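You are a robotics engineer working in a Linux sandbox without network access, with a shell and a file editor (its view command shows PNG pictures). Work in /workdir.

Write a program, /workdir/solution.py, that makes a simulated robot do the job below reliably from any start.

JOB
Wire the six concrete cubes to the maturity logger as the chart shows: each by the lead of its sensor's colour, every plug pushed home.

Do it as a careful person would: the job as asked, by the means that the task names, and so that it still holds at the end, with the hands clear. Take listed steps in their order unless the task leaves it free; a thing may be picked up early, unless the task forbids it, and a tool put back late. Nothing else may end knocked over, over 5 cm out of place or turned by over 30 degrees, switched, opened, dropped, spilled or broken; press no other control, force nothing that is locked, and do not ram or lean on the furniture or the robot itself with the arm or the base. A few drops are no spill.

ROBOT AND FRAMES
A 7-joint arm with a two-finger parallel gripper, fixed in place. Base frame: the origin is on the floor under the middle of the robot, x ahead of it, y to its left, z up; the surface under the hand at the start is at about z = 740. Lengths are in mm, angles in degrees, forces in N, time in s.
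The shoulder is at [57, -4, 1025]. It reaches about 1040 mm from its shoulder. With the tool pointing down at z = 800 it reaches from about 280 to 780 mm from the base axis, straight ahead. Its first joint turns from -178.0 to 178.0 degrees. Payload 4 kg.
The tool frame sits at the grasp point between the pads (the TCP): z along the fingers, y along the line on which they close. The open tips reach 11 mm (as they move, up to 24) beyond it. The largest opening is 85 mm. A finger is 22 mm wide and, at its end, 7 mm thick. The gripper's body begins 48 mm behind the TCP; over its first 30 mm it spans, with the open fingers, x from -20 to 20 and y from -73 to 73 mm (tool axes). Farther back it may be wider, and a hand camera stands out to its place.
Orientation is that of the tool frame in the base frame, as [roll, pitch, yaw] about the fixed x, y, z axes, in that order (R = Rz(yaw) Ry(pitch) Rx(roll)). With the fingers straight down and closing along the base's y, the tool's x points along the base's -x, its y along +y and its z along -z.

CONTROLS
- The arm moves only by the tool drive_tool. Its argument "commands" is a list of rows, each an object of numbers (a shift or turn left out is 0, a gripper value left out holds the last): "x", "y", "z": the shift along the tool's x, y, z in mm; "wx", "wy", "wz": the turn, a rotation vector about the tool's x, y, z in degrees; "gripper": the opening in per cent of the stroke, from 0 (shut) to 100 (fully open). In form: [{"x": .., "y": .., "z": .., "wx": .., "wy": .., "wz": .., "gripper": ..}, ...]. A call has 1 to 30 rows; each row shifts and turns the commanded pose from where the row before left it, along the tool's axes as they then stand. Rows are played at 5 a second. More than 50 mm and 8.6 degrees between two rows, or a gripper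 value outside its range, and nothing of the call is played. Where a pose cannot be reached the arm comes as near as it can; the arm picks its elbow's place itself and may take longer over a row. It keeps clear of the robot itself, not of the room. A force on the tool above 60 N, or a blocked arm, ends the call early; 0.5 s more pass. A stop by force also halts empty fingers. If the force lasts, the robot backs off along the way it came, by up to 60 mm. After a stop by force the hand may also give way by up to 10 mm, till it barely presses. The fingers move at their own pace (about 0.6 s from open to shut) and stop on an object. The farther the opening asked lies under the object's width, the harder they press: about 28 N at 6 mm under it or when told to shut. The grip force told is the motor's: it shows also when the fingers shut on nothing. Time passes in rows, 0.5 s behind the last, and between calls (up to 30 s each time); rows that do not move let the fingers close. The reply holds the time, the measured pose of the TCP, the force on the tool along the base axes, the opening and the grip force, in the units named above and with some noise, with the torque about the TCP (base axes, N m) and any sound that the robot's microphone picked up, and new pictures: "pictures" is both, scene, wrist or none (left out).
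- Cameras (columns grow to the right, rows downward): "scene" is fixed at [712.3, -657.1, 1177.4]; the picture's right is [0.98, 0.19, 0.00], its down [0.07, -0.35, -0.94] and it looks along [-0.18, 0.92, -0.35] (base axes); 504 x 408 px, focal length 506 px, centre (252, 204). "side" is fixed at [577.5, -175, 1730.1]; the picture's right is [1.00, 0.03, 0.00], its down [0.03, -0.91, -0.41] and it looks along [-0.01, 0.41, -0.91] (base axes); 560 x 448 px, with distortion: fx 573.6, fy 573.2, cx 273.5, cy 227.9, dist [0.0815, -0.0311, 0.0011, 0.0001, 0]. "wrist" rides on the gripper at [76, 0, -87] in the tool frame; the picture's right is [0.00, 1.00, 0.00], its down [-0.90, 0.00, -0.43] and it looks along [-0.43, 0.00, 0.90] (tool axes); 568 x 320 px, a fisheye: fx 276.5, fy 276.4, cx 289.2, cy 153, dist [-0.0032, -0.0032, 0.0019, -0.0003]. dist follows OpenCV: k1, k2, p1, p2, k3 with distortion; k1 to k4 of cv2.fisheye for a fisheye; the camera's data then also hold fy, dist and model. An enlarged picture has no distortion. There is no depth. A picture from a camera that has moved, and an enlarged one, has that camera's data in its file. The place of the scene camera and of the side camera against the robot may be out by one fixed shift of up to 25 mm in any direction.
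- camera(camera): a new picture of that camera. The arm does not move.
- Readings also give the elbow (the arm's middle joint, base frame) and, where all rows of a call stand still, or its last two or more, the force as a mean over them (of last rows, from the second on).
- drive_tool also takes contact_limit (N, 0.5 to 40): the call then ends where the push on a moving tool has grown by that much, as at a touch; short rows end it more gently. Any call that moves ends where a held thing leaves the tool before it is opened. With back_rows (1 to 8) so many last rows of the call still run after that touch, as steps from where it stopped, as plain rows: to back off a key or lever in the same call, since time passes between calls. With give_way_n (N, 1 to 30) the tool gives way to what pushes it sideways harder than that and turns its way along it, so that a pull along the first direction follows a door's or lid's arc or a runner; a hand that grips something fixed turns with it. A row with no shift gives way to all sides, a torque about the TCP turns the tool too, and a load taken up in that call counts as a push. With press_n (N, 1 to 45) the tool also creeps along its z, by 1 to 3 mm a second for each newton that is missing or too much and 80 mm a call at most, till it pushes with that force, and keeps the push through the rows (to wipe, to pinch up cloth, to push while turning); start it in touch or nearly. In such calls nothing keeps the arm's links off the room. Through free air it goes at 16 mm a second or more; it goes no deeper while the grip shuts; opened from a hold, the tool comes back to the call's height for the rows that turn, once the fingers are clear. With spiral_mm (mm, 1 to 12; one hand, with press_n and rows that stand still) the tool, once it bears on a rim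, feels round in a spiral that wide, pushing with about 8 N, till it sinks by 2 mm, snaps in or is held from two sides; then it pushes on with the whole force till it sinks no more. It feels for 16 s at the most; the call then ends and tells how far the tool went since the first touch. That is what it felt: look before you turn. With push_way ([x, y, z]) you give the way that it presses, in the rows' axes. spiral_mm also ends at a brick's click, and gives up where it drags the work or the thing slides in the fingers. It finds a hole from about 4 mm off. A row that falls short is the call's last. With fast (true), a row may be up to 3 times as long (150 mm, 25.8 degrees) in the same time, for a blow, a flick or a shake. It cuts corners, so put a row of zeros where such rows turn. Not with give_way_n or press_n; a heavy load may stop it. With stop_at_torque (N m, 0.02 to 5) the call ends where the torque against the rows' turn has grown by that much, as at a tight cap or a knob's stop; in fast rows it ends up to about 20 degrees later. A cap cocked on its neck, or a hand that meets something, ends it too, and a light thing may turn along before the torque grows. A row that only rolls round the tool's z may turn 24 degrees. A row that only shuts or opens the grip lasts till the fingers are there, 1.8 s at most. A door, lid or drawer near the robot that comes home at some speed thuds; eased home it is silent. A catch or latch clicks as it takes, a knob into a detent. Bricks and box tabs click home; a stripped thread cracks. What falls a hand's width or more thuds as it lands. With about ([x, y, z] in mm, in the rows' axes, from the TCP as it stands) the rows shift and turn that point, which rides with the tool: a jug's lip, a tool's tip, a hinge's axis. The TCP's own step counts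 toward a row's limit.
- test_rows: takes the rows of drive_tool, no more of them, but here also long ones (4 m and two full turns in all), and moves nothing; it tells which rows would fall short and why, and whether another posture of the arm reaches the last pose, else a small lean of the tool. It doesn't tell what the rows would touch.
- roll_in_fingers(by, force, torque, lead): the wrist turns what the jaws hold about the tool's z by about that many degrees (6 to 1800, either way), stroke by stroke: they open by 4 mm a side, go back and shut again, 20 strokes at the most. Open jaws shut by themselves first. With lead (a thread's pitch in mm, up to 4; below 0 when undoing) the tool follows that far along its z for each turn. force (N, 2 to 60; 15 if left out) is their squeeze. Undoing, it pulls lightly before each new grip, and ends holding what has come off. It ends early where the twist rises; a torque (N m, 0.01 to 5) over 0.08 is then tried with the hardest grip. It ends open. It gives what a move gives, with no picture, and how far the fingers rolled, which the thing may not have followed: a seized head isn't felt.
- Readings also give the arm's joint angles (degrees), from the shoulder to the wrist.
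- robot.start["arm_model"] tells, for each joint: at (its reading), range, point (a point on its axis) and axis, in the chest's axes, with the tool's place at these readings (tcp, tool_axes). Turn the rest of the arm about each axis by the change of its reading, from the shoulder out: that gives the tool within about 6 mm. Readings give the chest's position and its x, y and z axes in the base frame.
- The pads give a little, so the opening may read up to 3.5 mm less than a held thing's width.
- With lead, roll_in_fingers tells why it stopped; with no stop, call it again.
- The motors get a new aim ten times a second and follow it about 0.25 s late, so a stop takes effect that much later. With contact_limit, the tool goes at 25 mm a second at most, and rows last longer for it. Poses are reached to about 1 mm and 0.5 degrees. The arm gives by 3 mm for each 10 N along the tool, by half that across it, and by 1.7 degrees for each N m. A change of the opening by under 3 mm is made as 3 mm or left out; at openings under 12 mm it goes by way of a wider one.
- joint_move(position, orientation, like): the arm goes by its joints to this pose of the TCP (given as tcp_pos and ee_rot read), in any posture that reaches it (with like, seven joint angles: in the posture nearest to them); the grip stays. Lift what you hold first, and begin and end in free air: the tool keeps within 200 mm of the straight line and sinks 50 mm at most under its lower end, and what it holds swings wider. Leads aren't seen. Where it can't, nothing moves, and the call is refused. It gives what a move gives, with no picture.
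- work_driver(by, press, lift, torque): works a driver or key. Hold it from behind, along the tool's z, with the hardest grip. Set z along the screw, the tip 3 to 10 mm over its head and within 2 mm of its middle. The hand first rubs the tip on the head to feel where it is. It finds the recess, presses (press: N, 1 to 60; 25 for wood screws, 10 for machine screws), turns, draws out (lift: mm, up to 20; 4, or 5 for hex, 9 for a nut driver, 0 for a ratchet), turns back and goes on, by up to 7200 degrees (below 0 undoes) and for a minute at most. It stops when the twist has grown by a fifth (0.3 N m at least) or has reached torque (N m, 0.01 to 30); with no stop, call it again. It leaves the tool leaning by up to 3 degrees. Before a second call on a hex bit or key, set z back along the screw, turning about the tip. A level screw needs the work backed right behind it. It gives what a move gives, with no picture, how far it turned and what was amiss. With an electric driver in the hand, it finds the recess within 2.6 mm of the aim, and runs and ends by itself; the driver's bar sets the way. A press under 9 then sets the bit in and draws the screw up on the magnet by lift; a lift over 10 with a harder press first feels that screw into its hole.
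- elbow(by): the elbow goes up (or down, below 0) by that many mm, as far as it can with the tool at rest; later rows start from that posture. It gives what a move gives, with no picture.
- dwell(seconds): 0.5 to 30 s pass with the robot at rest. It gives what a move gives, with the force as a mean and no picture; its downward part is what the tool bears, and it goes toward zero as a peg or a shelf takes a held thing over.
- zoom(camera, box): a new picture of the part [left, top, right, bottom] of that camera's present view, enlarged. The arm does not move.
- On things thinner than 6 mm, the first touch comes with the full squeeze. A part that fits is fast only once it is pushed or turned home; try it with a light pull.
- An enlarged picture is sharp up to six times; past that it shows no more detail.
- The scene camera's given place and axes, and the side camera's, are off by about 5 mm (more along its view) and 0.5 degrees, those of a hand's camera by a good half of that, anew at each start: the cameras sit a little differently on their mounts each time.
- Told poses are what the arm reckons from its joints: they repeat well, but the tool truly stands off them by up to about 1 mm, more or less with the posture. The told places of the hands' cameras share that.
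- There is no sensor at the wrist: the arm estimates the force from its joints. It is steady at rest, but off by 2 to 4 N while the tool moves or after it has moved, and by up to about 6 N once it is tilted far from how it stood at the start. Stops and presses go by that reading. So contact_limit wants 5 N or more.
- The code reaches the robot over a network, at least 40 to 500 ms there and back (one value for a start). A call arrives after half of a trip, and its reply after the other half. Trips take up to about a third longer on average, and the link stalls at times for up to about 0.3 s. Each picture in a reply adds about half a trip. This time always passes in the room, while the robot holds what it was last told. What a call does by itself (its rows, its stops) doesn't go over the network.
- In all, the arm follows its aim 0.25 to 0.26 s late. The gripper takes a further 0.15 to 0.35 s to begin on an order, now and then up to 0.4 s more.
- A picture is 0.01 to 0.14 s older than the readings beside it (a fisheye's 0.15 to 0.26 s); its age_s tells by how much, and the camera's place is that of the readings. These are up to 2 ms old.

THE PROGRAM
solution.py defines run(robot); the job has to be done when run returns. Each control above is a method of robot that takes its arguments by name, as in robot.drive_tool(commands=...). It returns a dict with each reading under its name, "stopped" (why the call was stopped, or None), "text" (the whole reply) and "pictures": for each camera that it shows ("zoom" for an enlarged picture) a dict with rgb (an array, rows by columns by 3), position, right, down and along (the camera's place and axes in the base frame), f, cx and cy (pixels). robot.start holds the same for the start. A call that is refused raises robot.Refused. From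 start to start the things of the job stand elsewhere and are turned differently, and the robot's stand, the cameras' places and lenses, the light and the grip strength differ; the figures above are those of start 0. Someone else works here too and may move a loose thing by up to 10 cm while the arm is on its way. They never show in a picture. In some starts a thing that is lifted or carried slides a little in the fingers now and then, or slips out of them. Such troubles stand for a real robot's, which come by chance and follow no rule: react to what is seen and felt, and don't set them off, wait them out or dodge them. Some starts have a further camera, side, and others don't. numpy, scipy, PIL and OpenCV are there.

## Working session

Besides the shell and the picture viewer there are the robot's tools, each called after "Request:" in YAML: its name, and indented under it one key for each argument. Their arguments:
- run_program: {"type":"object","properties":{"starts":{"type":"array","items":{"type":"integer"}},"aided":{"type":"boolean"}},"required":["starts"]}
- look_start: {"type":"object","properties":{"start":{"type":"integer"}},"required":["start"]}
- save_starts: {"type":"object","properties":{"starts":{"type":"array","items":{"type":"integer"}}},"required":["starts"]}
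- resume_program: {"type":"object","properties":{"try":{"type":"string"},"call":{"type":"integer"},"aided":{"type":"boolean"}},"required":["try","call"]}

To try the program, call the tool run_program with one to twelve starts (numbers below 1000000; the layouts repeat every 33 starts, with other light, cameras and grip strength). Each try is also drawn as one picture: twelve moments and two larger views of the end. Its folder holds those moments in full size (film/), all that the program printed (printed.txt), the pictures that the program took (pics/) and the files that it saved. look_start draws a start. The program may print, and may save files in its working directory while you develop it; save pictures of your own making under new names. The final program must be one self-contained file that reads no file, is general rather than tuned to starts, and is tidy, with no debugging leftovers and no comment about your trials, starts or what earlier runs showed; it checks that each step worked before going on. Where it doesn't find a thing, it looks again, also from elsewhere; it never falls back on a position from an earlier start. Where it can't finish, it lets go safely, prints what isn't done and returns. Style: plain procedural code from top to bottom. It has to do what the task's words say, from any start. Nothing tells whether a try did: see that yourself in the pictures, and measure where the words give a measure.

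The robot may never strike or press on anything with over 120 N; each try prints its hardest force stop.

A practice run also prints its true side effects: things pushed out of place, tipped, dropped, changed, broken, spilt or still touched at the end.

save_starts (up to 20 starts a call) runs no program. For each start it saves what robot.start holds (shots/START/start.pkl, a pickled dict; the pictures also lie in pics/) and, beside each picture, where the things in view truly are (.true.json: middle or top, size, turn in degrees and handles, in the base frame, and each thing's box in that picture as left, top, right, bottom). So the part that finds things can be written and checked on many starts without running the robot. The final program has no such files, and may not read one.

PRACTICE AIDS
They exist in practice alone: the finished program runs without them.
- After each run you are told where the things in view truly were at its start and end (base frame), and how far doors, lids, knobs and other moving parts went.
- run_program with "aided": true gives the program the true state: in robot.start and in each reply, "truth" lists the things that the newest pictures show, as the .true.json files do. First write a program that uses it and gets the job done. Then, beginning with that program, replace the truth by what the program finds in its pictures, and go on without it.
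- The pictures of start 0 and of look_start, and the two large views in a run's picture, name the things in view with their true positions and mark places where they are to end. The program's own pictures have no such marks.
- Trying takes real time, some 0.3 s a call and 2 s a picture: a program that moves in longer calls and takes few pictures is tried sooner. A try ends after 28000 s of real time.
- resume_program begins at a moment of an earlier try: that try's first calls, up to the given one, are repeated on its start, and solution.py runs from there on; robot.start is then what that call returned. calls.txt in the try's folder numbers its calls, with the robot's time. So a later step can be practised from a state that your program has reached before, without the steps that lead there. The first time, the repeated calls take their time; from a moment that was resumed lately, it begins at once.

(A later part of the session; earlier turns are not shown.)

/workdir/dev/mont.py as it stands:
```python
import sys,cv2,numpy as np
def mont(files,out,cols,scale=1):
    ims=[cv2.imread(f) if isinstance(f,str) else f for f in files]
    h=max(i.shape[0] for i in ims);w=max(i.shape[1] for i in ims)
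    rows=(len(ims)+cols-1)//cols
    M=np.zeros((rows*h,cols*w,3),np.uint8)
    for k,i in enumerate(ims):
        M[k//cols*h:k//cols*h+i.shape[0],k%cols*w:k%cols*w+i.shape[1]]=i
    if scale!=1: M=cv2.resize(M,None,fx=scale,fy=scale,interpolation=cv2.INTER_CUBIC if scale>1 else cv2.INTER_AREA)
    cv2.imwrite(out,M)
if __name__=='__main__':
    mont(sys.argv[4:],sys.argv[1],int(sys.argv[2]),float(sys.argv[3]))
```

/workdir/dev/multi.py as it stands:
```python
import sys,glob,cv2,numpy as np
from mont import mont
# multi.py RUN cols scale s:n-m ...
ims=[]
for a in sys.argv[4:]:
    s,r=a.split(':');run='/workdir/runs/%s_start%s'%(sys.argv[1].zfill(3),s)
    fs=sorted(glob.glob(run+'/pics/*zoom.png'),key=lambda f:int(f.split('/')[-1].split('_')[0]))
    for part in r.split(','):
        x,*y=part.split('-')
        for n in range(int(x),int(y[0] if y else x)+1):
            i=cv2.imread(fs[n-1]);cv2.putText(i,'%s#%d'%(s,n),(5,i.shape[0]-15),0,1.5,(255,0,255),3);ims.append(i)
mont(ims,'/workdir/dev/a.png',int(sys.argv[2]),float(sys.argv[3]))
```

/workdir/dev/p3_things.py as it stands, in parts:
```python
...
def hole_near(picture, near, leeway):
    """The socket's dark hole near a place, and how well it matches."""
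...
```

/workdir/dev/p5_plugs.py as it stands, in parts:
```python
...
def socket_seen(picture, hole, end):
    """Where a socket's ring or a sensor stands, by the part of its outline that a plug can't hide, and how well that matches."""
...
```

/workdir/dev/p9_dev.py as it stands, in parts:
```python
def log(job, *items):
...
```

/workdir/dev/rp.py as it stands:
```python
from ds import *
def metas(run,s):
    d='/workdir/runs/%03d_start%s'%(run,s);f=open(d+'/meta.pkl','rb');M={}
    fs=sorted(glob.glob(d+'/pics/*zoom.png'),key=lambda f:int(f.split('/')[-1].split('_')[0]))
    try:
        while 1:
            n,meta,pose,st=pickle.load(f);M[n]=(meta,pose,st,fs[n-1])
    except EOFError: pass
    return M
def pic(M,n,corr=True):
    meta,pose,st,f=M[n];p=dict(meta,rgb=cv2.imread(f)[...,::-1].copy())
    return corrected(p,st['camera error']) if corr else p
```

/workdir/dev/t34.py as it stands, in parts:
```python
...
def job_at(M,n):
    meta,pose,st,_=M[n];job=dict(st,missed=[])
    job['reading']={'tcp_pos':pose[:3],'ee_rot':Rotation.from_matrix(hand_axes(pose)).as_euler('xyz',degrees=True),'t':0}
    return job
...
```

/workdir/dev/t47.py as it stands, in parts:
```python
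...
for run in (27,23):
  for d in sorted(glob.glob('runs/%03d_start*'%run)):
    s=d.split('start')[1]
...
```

```bash
cd /workdir; grep -h "hoist\|tail\|STOP\|FORCE\|REFUSED\|MISS\|DOWN" runs/028_start*/log.txt | cut -c1-150; python3 dev/sm.py 28 | sed 's/<hoist[^>]*>//g; s/<tail[^>]*>/^/g' | cut -c1-200; ls runs/028_start91/pics | grep -c scene
```

```text
162 #15  tail [-40.0, 140.0] -29.95 bend [-230.4, 249.7] cost 19.49
172 #15  hoist 0 True [-220.0, 200.0, 1040.0] 50.00 [0.7, -0.5, -0.4] 11.60
177 #15  hoist 1 True [-220.0, 200.0, 1290.0] 50.00 [0.4, 1.3, -1.7] 11.60
181 #15  hoist 2 True [-220.0, 200.0, 1490.0] 60.00 [1.8, 0.1, -2.4] 11.60
185 #15  hoist 3 True [-40.0, 140.0, 1490.0] 50.00 [1.5, -0.9, -3.1] 11.60
192 #15  hoist 4 True [-14.0, 125.0, 1440.0] 50.00 [0.7, 0.3, -2.7] 11.60
196 #15  hoist 5 True [-230.4, 249.7, 1180.2] 50.00 [0.3, -0.1, -1.3] 11.60
203 #15  hoist 6 True [16.5, 140.0, 910.0] 50.00 [2.1, 0.2, -1.3] 11.60
468 #33  tail [-20.0, 140.0] -29.95 bend [-243.2, 268.6] cost 18.48
486 #33  hoist 0 True [220.0, 200.0, 1040.0] 50.00 [2.1, -0.3, -2.6] 11.60
491 #33  hoist 1 True [220.0, 200.0, 1290.0] 50.00 [3.5, 1.6, -1.7] 11.60
494 #33  hoist 2 True [220.0, 200.0, 1490.0] 70.00 [2.2, -1.1, -0.4] 11.60
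497 #33  hoist 3 True [-20.0, 140.0, 1490.0] 50.00 [3.1, -0.7, -1.1] 11.60
504 #33  hoist 4 True [6.0, 125.0, 1440.0] 50.00 [2.9, 0.9, -1.1] 11.60
509 #33  hoist 5 True [-243.2, 268.6, 1142.5] 50.00 [-0.4, 0.4, -1.2] 11.60
515 #33  hoist 6 True [-49.5, 140.0, 910.0] 50.00 [0.8, 0.7, -2.4] 11.60
776 #51  tail [-60.0, 160.0] -14.95 bend [-243.0, 208.9] cost 20.48
785 #51  hoist 0 True [-220.0, 200.0, 1040.0] 50.00 [-0.6, 0.2, -1.5] 11.60
791 #51  hoist 1 True [-220.0, 200.0, 1290.0] 50.00 [0.6, 1.0, -2.5] 11.60
795 #51  hoist 2 True [-220.0, 200.0, 1490.0] 60.00 [1.1, -0.2, -1.4] 11.60
799 #51  hoist 3 True [-60.0, 160.0, 1490.0] 50.00 [2.0, 0.1, -1.9] 11.60
805 #51  hoist 4 True [-31.0, 152.3, 1440.0] 50.00 [1.3, -0.4, -0.3] 11.60
810 #51  hoist 5 True [-243.0, 208.9, 1210.5] 50.00 [0.7, 1.1, -2.0] 11.60
817 #51  hoist 6 True [49.5, 140.0, 910.0] 50.00 [0.8, 0.3, -2.1] 11.60
144 #15  tail [-60.0, 280.0] 45.10 bend [-230.3, 109.1] cost 27.34
156 #15  hoist 0 True [-220.0, 200.0, 1040.0] 50.00 [-2.0, 1.6, -0.3] 12.50
161 #15  hoist 1 True [-220.0, 200.0, 1290.0] 50.00 [-2.1, 1.5, 0.4] 12.50
162 #15  hoist 2 True [-220.0, 200.0, 1490.0] 70.00 [-3.4, 3.6, 1.8] 12.50
165 #15  hoist 3 True [-60.0, 280.0, 1490.0] 70.00 [-2.4, -0.5, -0.1] 12.50
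171 #15  hoist 4 True [-38.8, 301.3, 1440.0] 70.00 [-4.6, 2.2, 1.1] 12.50
175 #15  hoist 5 True [-230.3, 109.1, 1158.7] 50.00 [-3.5, 1.4, 2.0] 12.50
181 #15  hoist 6 True [16.5, 140.0, 910.0] 50.00 [-3.2, 0.7, 2.3] 12.50
465 #38  tail [-80.0, 220.0] 15.10 bend [-305.4, 159.2] cost 21.48
477 #38  hoist 0 True [220.0, 200.0, 1040.0] 50.00 [-0.9, 2.1, 1.1] 11.60
480 #38  hoist 1 True [220.0, 200.0, 1290.0] 50.00 [-3.8, 2.0, 0.2] 11.60
482 #38  hoist 2 True [220.0, 200.0, 1490.0] 80.00 [-2.0, 2.8, 2.0] 11.60
486 #38  hoist 3 True [-80.0, 220.0, 1490.0] 70.00 [-1.7, 3.8, 0.6] 11.60
491 #38  hoist 4 True [-51.0, 227.8, 1440.0] 60.00 [-2.6, 2.1, -0.3] 11.60
496 #38  hoist 5 True [-305.4, 159.2, 1166.6] 50.00 [-1.7, 1.1, 1.4] 11.30
502 #38  hoist 6 True [-49.5, 140.0, 910.0] 50.00 [-2.6, 2.0, 1.7] 11.60
728 #57  tail [-60.0, 180.0] 0.10 bend [-248.9, 179.7] cost 20.48
737 #57  hoist 0 True [-220.0, 200.0, 1040.0] 50.00 [-3.3, 0.9, 1.2] 11.60
741 #57  hoist 1 True [-220.0, 200.0, 1290.0] 50.00 [-2.5, 2.1, 0.8] 11.60
743 #57  hoist 2 True [-220.0, 200.0, 1490.0] 70.00 [-1.8, 1.7, 3.0] 11.60
746 #57  hoist 3 True [-60.0, 180.0, 1490.0] 60.00 [-2.4, 1.6, 0.5] 11.60
752 #57  hoist 4 True [-30.0, 180.1, 1440.0] 60.00 [-2.5, 1.3, 1.4] 11.60
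756 #57  hoist 5 True [-248.9, 179.7, 1211.1] 50.00 [-1.2, 2.7, 1.8] 11.60
762 #57  hoist 6 True [49.5, 140.0, 910.0] 50.00 [-1.5, 2.6, 3.2] 11.60
START 59
 L16 #12 gL: c T ^        HP b...*=-0.1
 L50 #21 gS: c T HP b....*=-0.2
 L70 #30 bL: c fs T(3.4,-2,0.81) ^        HP b...*=0.2
 L108 #39 bS: c fs T HP b....*=0.1
 L132 #48 wL: c fs T ^        HP b...*=-0.0
 L170 #57 wS: c fs T HP b...*=-0.2  [t 1036]
START 91
 L16 #12 gL: c T ^        HP b...*=-0.0
 L50 #21 gS: c d(w0.0)(t3.1) c f(t2.3)l T HP b....*=0.5
 L87 #35 bL: c fs T ^        HP b...*=0.3
 L125 #44 bS: c T HP b.....*=-0.0
 L146 #53 wL: c f(t2.9)l T(-1.2,-8,1.12) ^        HP b....*=-0.5
 L188 #63 wS: c^ fs T HP b....*=0.1  [t 997]
44
```

```bash
cd /workdir/dev; python3 - <<'E'
import glob,cv2
from mont import mont
fs=sorted(glob.glob('/workdir/runs/028_start91/pics/*scene.png'),key=lambda f:int(f.split('/')[-1].split('_')[0]))
print([f.split('/')[-1] for f in fs])
fs=fs[-21:]
mont([cv2.imread(f) for f in fs[0:7]+fs[14:19]],'b.png',4,0.75)
E
python3 multi.py 28 4 0.55 91:10,11,19,20,21,34,35,44,51,52,61,62
```

```text
['000_scene.png', '097_scene.png', '100_scene.png', '102_scene.png', '104_scene.png', '107_scene.png', '110_scene.png', '113_scene.png', '297_scene.png', '299_scene.png', '301_scene.png', '303_scene.png', '306_scene.png', '309_scene.png', '312_scene.png', '452_scene.png', '455_scene.png', '457_scene.png', '460_scene.png', '463_scene.png', '466_scene.png', '469_scene.png']
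```

View /workdir/dev/b.png

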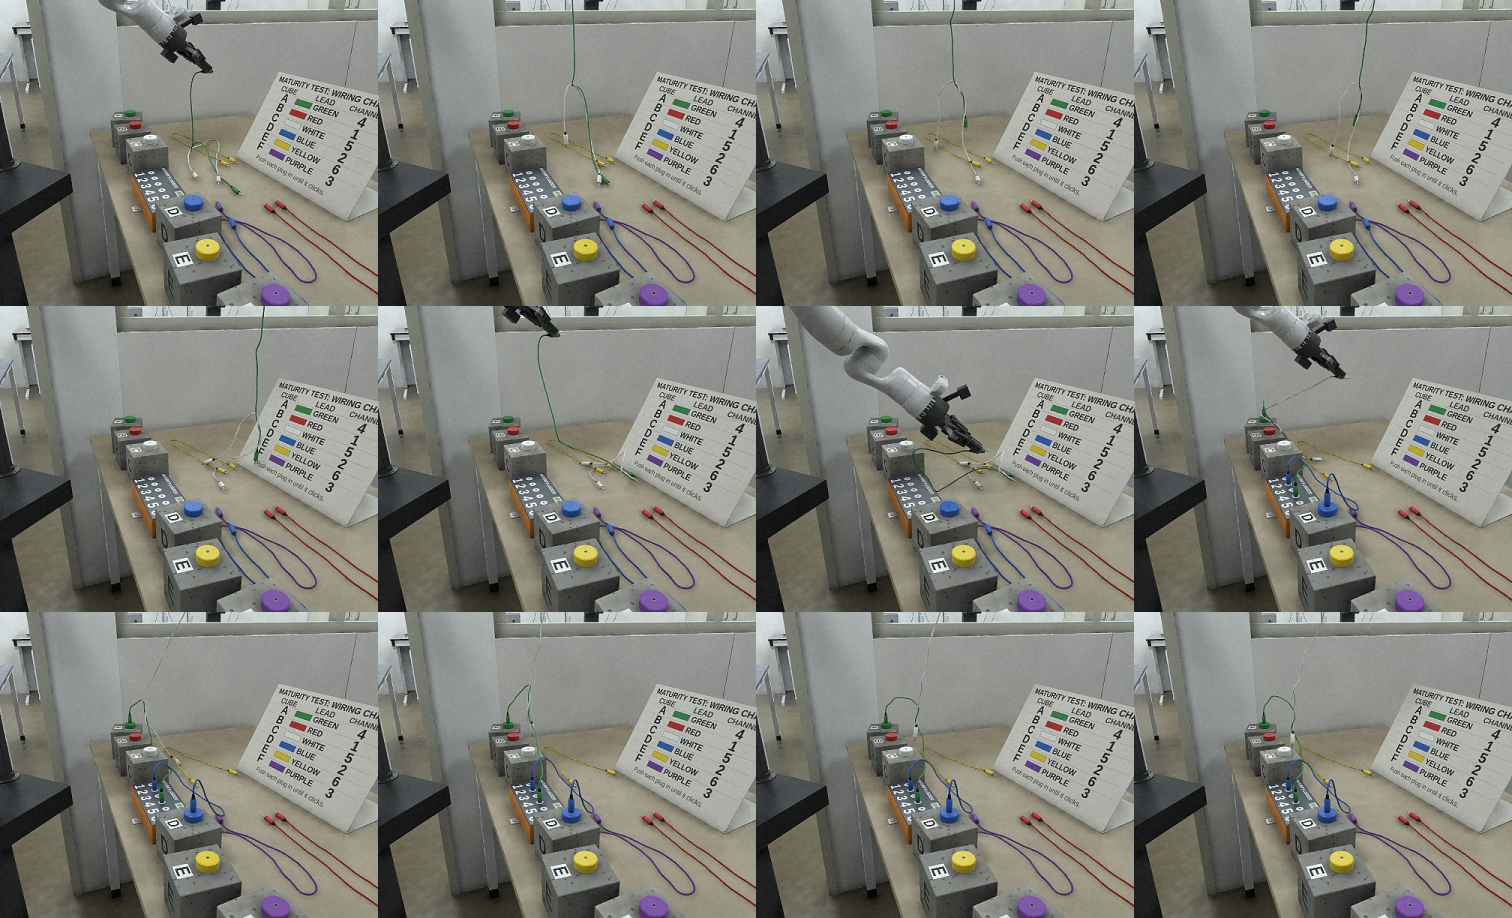

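View /workdir/dev/a.png

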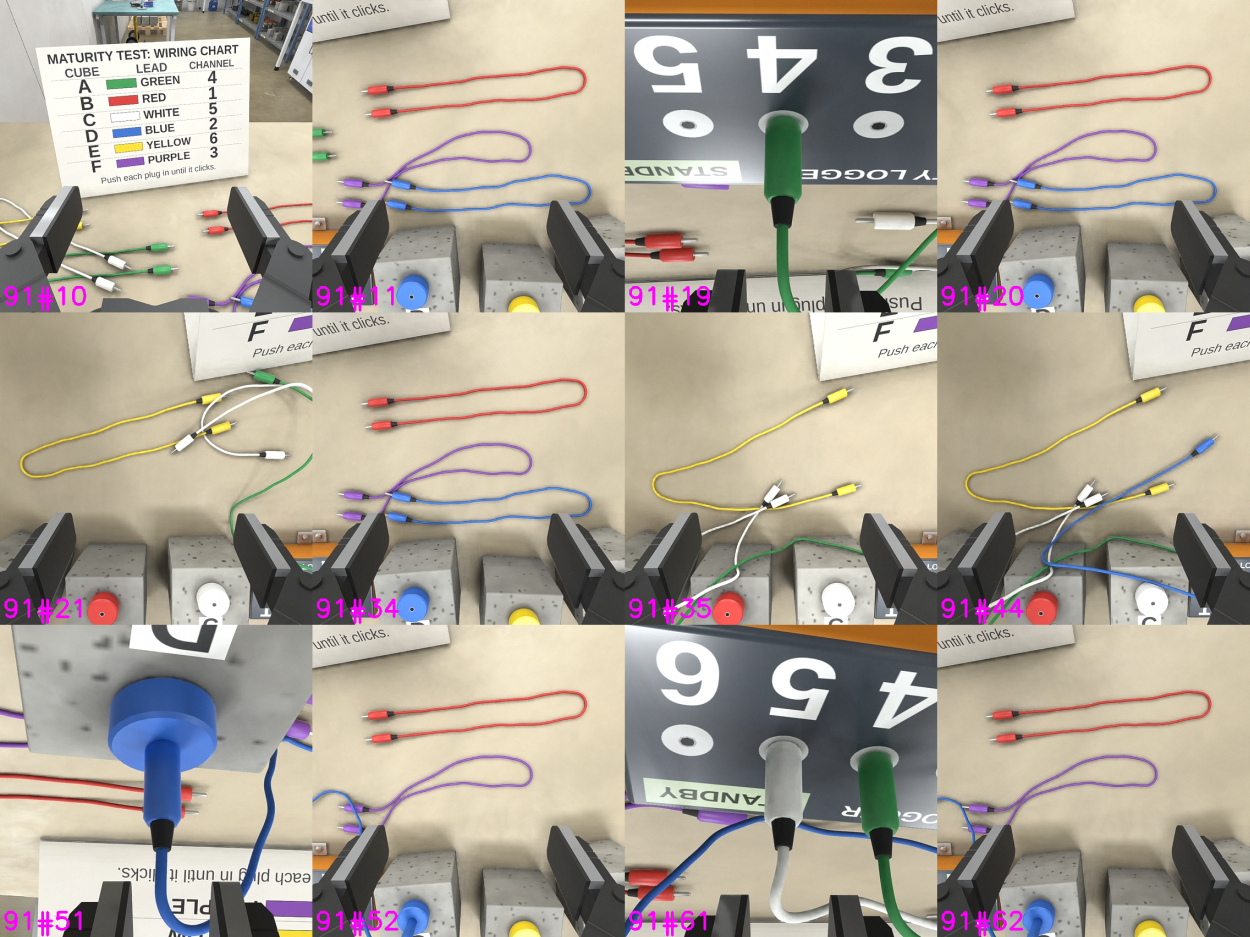

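```bash
cd /workdir/dev; grep -h "^[0-9]* #[0-9]* \(green\|blue\|white\) \[\|tail\|==" ../runs/028_start59/log.txt | cut -c1-150; python3 - <<'E'
from t34 import *
rows=[]
for run in (27,):
  for d in sorted(glob.glob('runs/%03d_start*'%run)):
    s=d.split('start')[1];M=metas(run,s);L=[l.replace(', ',',').split() for l in open(d+'/log.txt')]
    for i,w in enumerate(L):
        if w[2]=='==': col,end=w[3:5]
        if w[2]=='hole' and end=='sensor':
            n=int(w[1][1:]);job=job_at(M,n);p=pic(M,n);hole=job['sensors'][col]
            o,m=socket_seen(p,hole,'sensor');h,mh=hole_near(p,hole,15)
            rows.append((s,n,col,round(float(mh),2),round(float(m),2),round(np.linalg.norm(h-o),1),round(np.linalg.norm(h-hole),1)))
a=np.array([r[3:] for r in rows]);print(len(a),np.percentile(a,[5,25,50,75,95],axis=0))
for r in rows:
    if r[3]<0.86 or r[4]<0.5 or r[5]>2: print(r)
E
```

```text
128 #12 == green logger
132 #13 green [((0.99), [5.0, 201.0, 746.0], -12), ((0.99), [-5.0, 169.0, 746.0], -7)] ('plugging', 12, [0.0, 50.0, 0.0], False)
162 #15  tail [-40.0, 140.0] -29.95 bend [-230.4, 249.7] cost 19.49
275 #21 == green sensor
279 #22 green [((0.99), [-62.0, 106.0, 746.0], -38)] ('plugging', 12, [0.0, 50.0, 0.0], False)
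401 #30 == blue logger
406 #31 blue [((0.96), [131.0, 126.0, 746.0], -179), ((0.88), [131.0, 91.0, 746.0], 177)] ('fetching', 84, [-20.0, -30.0, 7.0], False)
468 #33  tail [-20.0, 140.0] -29.95 bend [-243.2, 268.6] cost 18.48
601 #39 == blue sensor
605 #40 blue [((0.9), [-51.0, 122.0, 746.0], -8)] ('fetching', 69, [-10.0, 30.0, 0.0], False)
724 #48 == white logger
730 #49 white [((0.97), [-147.0, 109.0, 746.0], 16), ((0.85), [-158.0, 144.0, 746.0], 15)] ('fetching', 64, [0.0, -10.0, 0.0], False)
776 #51  tail [-60.0, 160.0] -14.95 bend [-243.0, 208.9] cost 20.48
892 #57 == white sensor
897 #58 white [((0.98), [-93.0, 130.0, 746.0], -99)] ('fetching', 62, [0.0, 10.0, 0.0], False)Traceback (most recent call last):
  File "<stdin>", line 12, in <module>
    return _quantile_unchecked(
        a, q, axis, out, overwrite_input, method, keepdims, weights)
    return _ureduce(a,
                    func=_quantile_ureduce_func,
    ...<5 lines>...
                    overwrite_input=overwrite_input,
                    method=method)
    r = func(a, **kwargs)
    result = _quantile(arr,
                       quantiles=q,
    ...<2 lines>...
                       out=out,
                       weights=wgt)
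    slices_having_nans = np.isnan(arr[-1, ...])
                                  ~~~^^^^^^^^^
IndexError: index -1 is out of bounds for axis 0 with size 0
```

```bash
cd /workdir; cat > dev/t48.py <<'E'
from t34 import *
rows=[]
for run in (27,):
  for d in sorted(glob.glob('runs/%03d_start*'%run)):
    s=d.split('start')[1];M=metas(run,s);L=[l.replace(', ',',').split() for l in open(d+'/log.txt')]
    for i,w in enumerate(L):
        if w[2]=='==': col,end=w[3:5]
        if w[2]=='hole' and end=='sensor':
            n=int(w[1][1:]);job=job_at(M,n);p=pic(M,n);hole=job['sensors'][col]
            o,m=socket_seen(p,hole,'sensor');h,mh=hole_near(p,hole,15)
            rows.append((s,n,col,round(float(mh),2),round(float(m),2),round(float(np.linalg.norm(h-o)),1),round(float(np.linalg.norm(h-hole)),1)))
a=np.array([r[3:] for r in rows]);print(len(a),np.percentile(a,[5,25,50,75,95],axis=0))
for r in rows:
    if r[3]<0.86 or r[4]<0.5 or r[5]>2: print(r)
E
python3 dev/t48.py; python3 dev/sm.py 27 77 91 | cut -c1-420
```

```text
75 [[0.841 0.757 0.6   0.2  ]
 [0.96  0.795 0.7   0.4  ]
 [0.98  0.83  0.8   0.8  ]
 [0.99  0.88  1.    1.4  ]
 [0.99  0.91  1.23  3.03 ]]
('64', 120, 'yellow', 0.75, 0.25, 17.4, 2.7)
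('71', 109, 'yellow', 0.52, 0.77, 1.2, 1.7)
('71', 113, 'yellow', 0.48, 0.77, 0.9, 1.8)
('71', 122, 'yellow', 0.48, 0.76, 1.2, 1.5)
START 77
 L18 #13 bL: c fs T HP b....*=0.1
 L39 #20 bS: c fs T(3.4,-1,0.57) T(2.0,-3,0.58)s T(4.2,0,0.87) <FORCE [-22,-30,-12] [-83,205,911]> <STOPPED None> <CARRY FAILED 11.60> <FORCE [-0,-24,3] [-183,135,800]> <MISS [3.4,-10.9,-1.7,0.5,-0.8,0.6] [2.6,-37.1,10.1]>L! c fl T HP b....*=0.3
 L91 #33 pL: c fs T HP b...*=-0.1
 L112 #40 pS: c fs T(9.2,0,0.64) T HP b....*=-0.0
 L136 #48 gL: c fs T HP b....*=-0.0
 L158 #55 gS: c fl fl fl ~ fl T HP b.............0 b.............0 b.....*=2.8 gS=2.9 U(11.60)(sl-0.2 z7.4 F-0.7) sw69s T(6.2,-3,0.84) T(t2.6)s T(-6.6,-4,0.92) T(-15.6,-2,0.98) T(-15.2,-3,0.97)l T HP b....*=0.3
 L274 #83 wL: c T HP b....*=-0.1
 L292 #90 wS: c^ f(w0.0) c n0 c n0 c0 c n0 c0 c <STOPPED the force on the tool passed its limit at 63 N (the > c0 c n0 c0 c <MISS [8.7,8.9,21.8,-360.5,0,5.1] [15.5,15.3,51.9]> c0 c <DOWN stopped in row 4: the force on the tool passed its limi> c0 c <DOWN stopped in row 7: the force on the tool passed its limi> c n0 c0 c <DOWN stopped in row 7: the force on the tool passed its limi> c0 c <DOWN stopped in row 3: the fo
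 L596 #313 yL: c T HP b....*=0.2
 L614 #320 yS: c f(w0.0)(t4.4) c fs T(w0.0) c T HP b....*=0.2
 L648 #331 rL: c fs T HP b...*=-0.1
 L669 #338 rS: c T HP b....*=0.2 R <MISS [36.8,-9.6,14.7,-368.7,-2.8,0.9] [3,0.7,0.1]> gS? <cube again 0.72 [-21,-63,0]> gS=0.6
 L715 #358 wS: c g0 c n0 c g0 c0 c0 c n0 c g0 c g0 c g0 c g0 c0 c n0 c n0 c n0 c n0 c0 c f(w0.0) c0 c f(w0.0) c0 c f(w0.0) c0 c f(w0.0) c0 c0 c n0 c0 R R
 L1023 #574 wS: c ~ n0 c g0 c^ f(w0.0)(t13.1) c n0 c g0 c g0 c g0 c g0 c g0 c g0 c n0 c n0 c n0 c0 c f(w0.0) c0 c n0 c0 c f(w0.0) c n0 c0 c n0 c0 c n0 c0 R R
 L1344 #804 wS: c g0 c0 c g0 c0 c0 c n0 c0 c n0 c g0 c g0 c g0 c0 c g0 c f(w4.0) c^ n0 c n0 c0 c f(w0.0) c n0 d(w0.0) c R g0 c <FORCE [-3,-12,3] [-252,-66,793]> f(w0.0)(t12.3) c <DOWN stopped in row 3: the force on the tool passed its limi> c <DOWN stopped in row 6: the force on the tool passed its limi> c c n0 c g0 R <MISS [13.8,1.1,-14.2,-347.9,10.2,7.5] [2.1,0,-1]> rS? <cube again 0.89 [5,33,0]> rS=0.5 <moved r30 
START 91
 L18 #13 bL: c fs T HP b....*=0.2
 L39 #20 bS: c fs T(w6.7) c T HP b.....*=0.2
 L68 #29 pL: c T HP b....*=0.2
 L86 #36 pS: c fs T(-15.4,-9,0.81) T(-12.2,-5,0.68) T(-6.8,-5,0.71)s T(w0.0) c T HP b......*=0.3
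 L125 #48 gL: c dl T HP b...*=-0.0
 L149 #56 gS: c T HP b....*=0.4
 L167 #63 yL: c T HP b...*=-0.0
 L184 #70 yS: c T HP b....*=-0.0
 L202 #77 wL: c0 c d <MISS [-3.6,2,1.8,0.2,-0.3,-0.4] [-7.8,1.6,4.4]>l fs T(-8.6,2,0.95) T(-8.8,-3,1.08) T(-7.8,-1,1.09)l fs T(w0.0) c f(t3.3)s T(-19.8,-3,0.59) T(w0.3) c fl T H(m0.16)P b.............0 b........*=0.4
 L300 #99 wS: c n0 c n0 c^ f(w0.0)(t2.4) c f(w0.0) c n0 c n0 c c n0 d(w0.0) c n0 c n0 c^ g0 c^ g0 c^ g0 c^ f(w22.3) <FORCE [6,1,-13] [11,2,960]> <STOPPED the arm was blocked (hand on something outside); the>L! c^ g0 c^ g0 c^ f(w0.0)(t8.3) c^ ~ g0 c^ ~ f(w3.2)(t7.1)
 L493 #204 rL: c fs T(7.8,-3,0.86) T HP b.....*=0.3
 L518 #212 rS: c T HP b.....*=0.4 bL? bL=0.2 pL? pL? pL? gL? gL? gL=1.1
 L569 #235 gL: U(11.90)(sl-9.2 z14 F2.4) sw30 <FORCE [-4,-6,-16] [19,9,1020]> <STOPPED the force on the tool passed its limit at 71 N (the >L! c0 c0 c0
 L595 #252 wS: c n0 c n0 d(w0.0) c0 c f(w0.0) c f(w0.0) c c c f(w0.0) c n0 c n0 c^ f(w1.7) c f(w0.0) c g0 c n0 pL=E pL=E wL=1.1 wL=1.4
 L888 #459 pL: c^ g0 c^ f(w0.0)(t16.8)
 L916 #479 gL: c f(w2.9)(t2.6) c g0 c0 c0 c0 c n0 c0
 L966 #511 wL: U(11.60)(sl-0.6 z6.6 F0.8) sw69s T(t5.0)s T(t6.1)l f(w0.0)(t11.2) c f(t4.6)l f(t6.3)s T(-8.2,-4,0.83) T H(m0.34)(-3.2,0,0.60)ppl f(t3.5)s T(-9.0,-7,0.90) T H(m0.72)P b.............0 b......*=-0.0
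 L1060 #535 wS: c^ ~ c n0 d(w0.0) c^ f(w0.0) c0 c n0 wL? wL=-0.0
 L1149 #594 pL: c0
 L1164 #607 gL: c^ ~ f(w0.0)(t13.5)
 L1187 #625 wS: c^ f(w0.0)(t14.7) c^ f(w0.0)(t13.4) c^ g0 c^ g0 c^ f(w2.0) c n0 d(w0.0) c n0 c n0 c f(w0.0) c^ g0 c n0 c n0 <moved y11 g13>  [t 7941]
```

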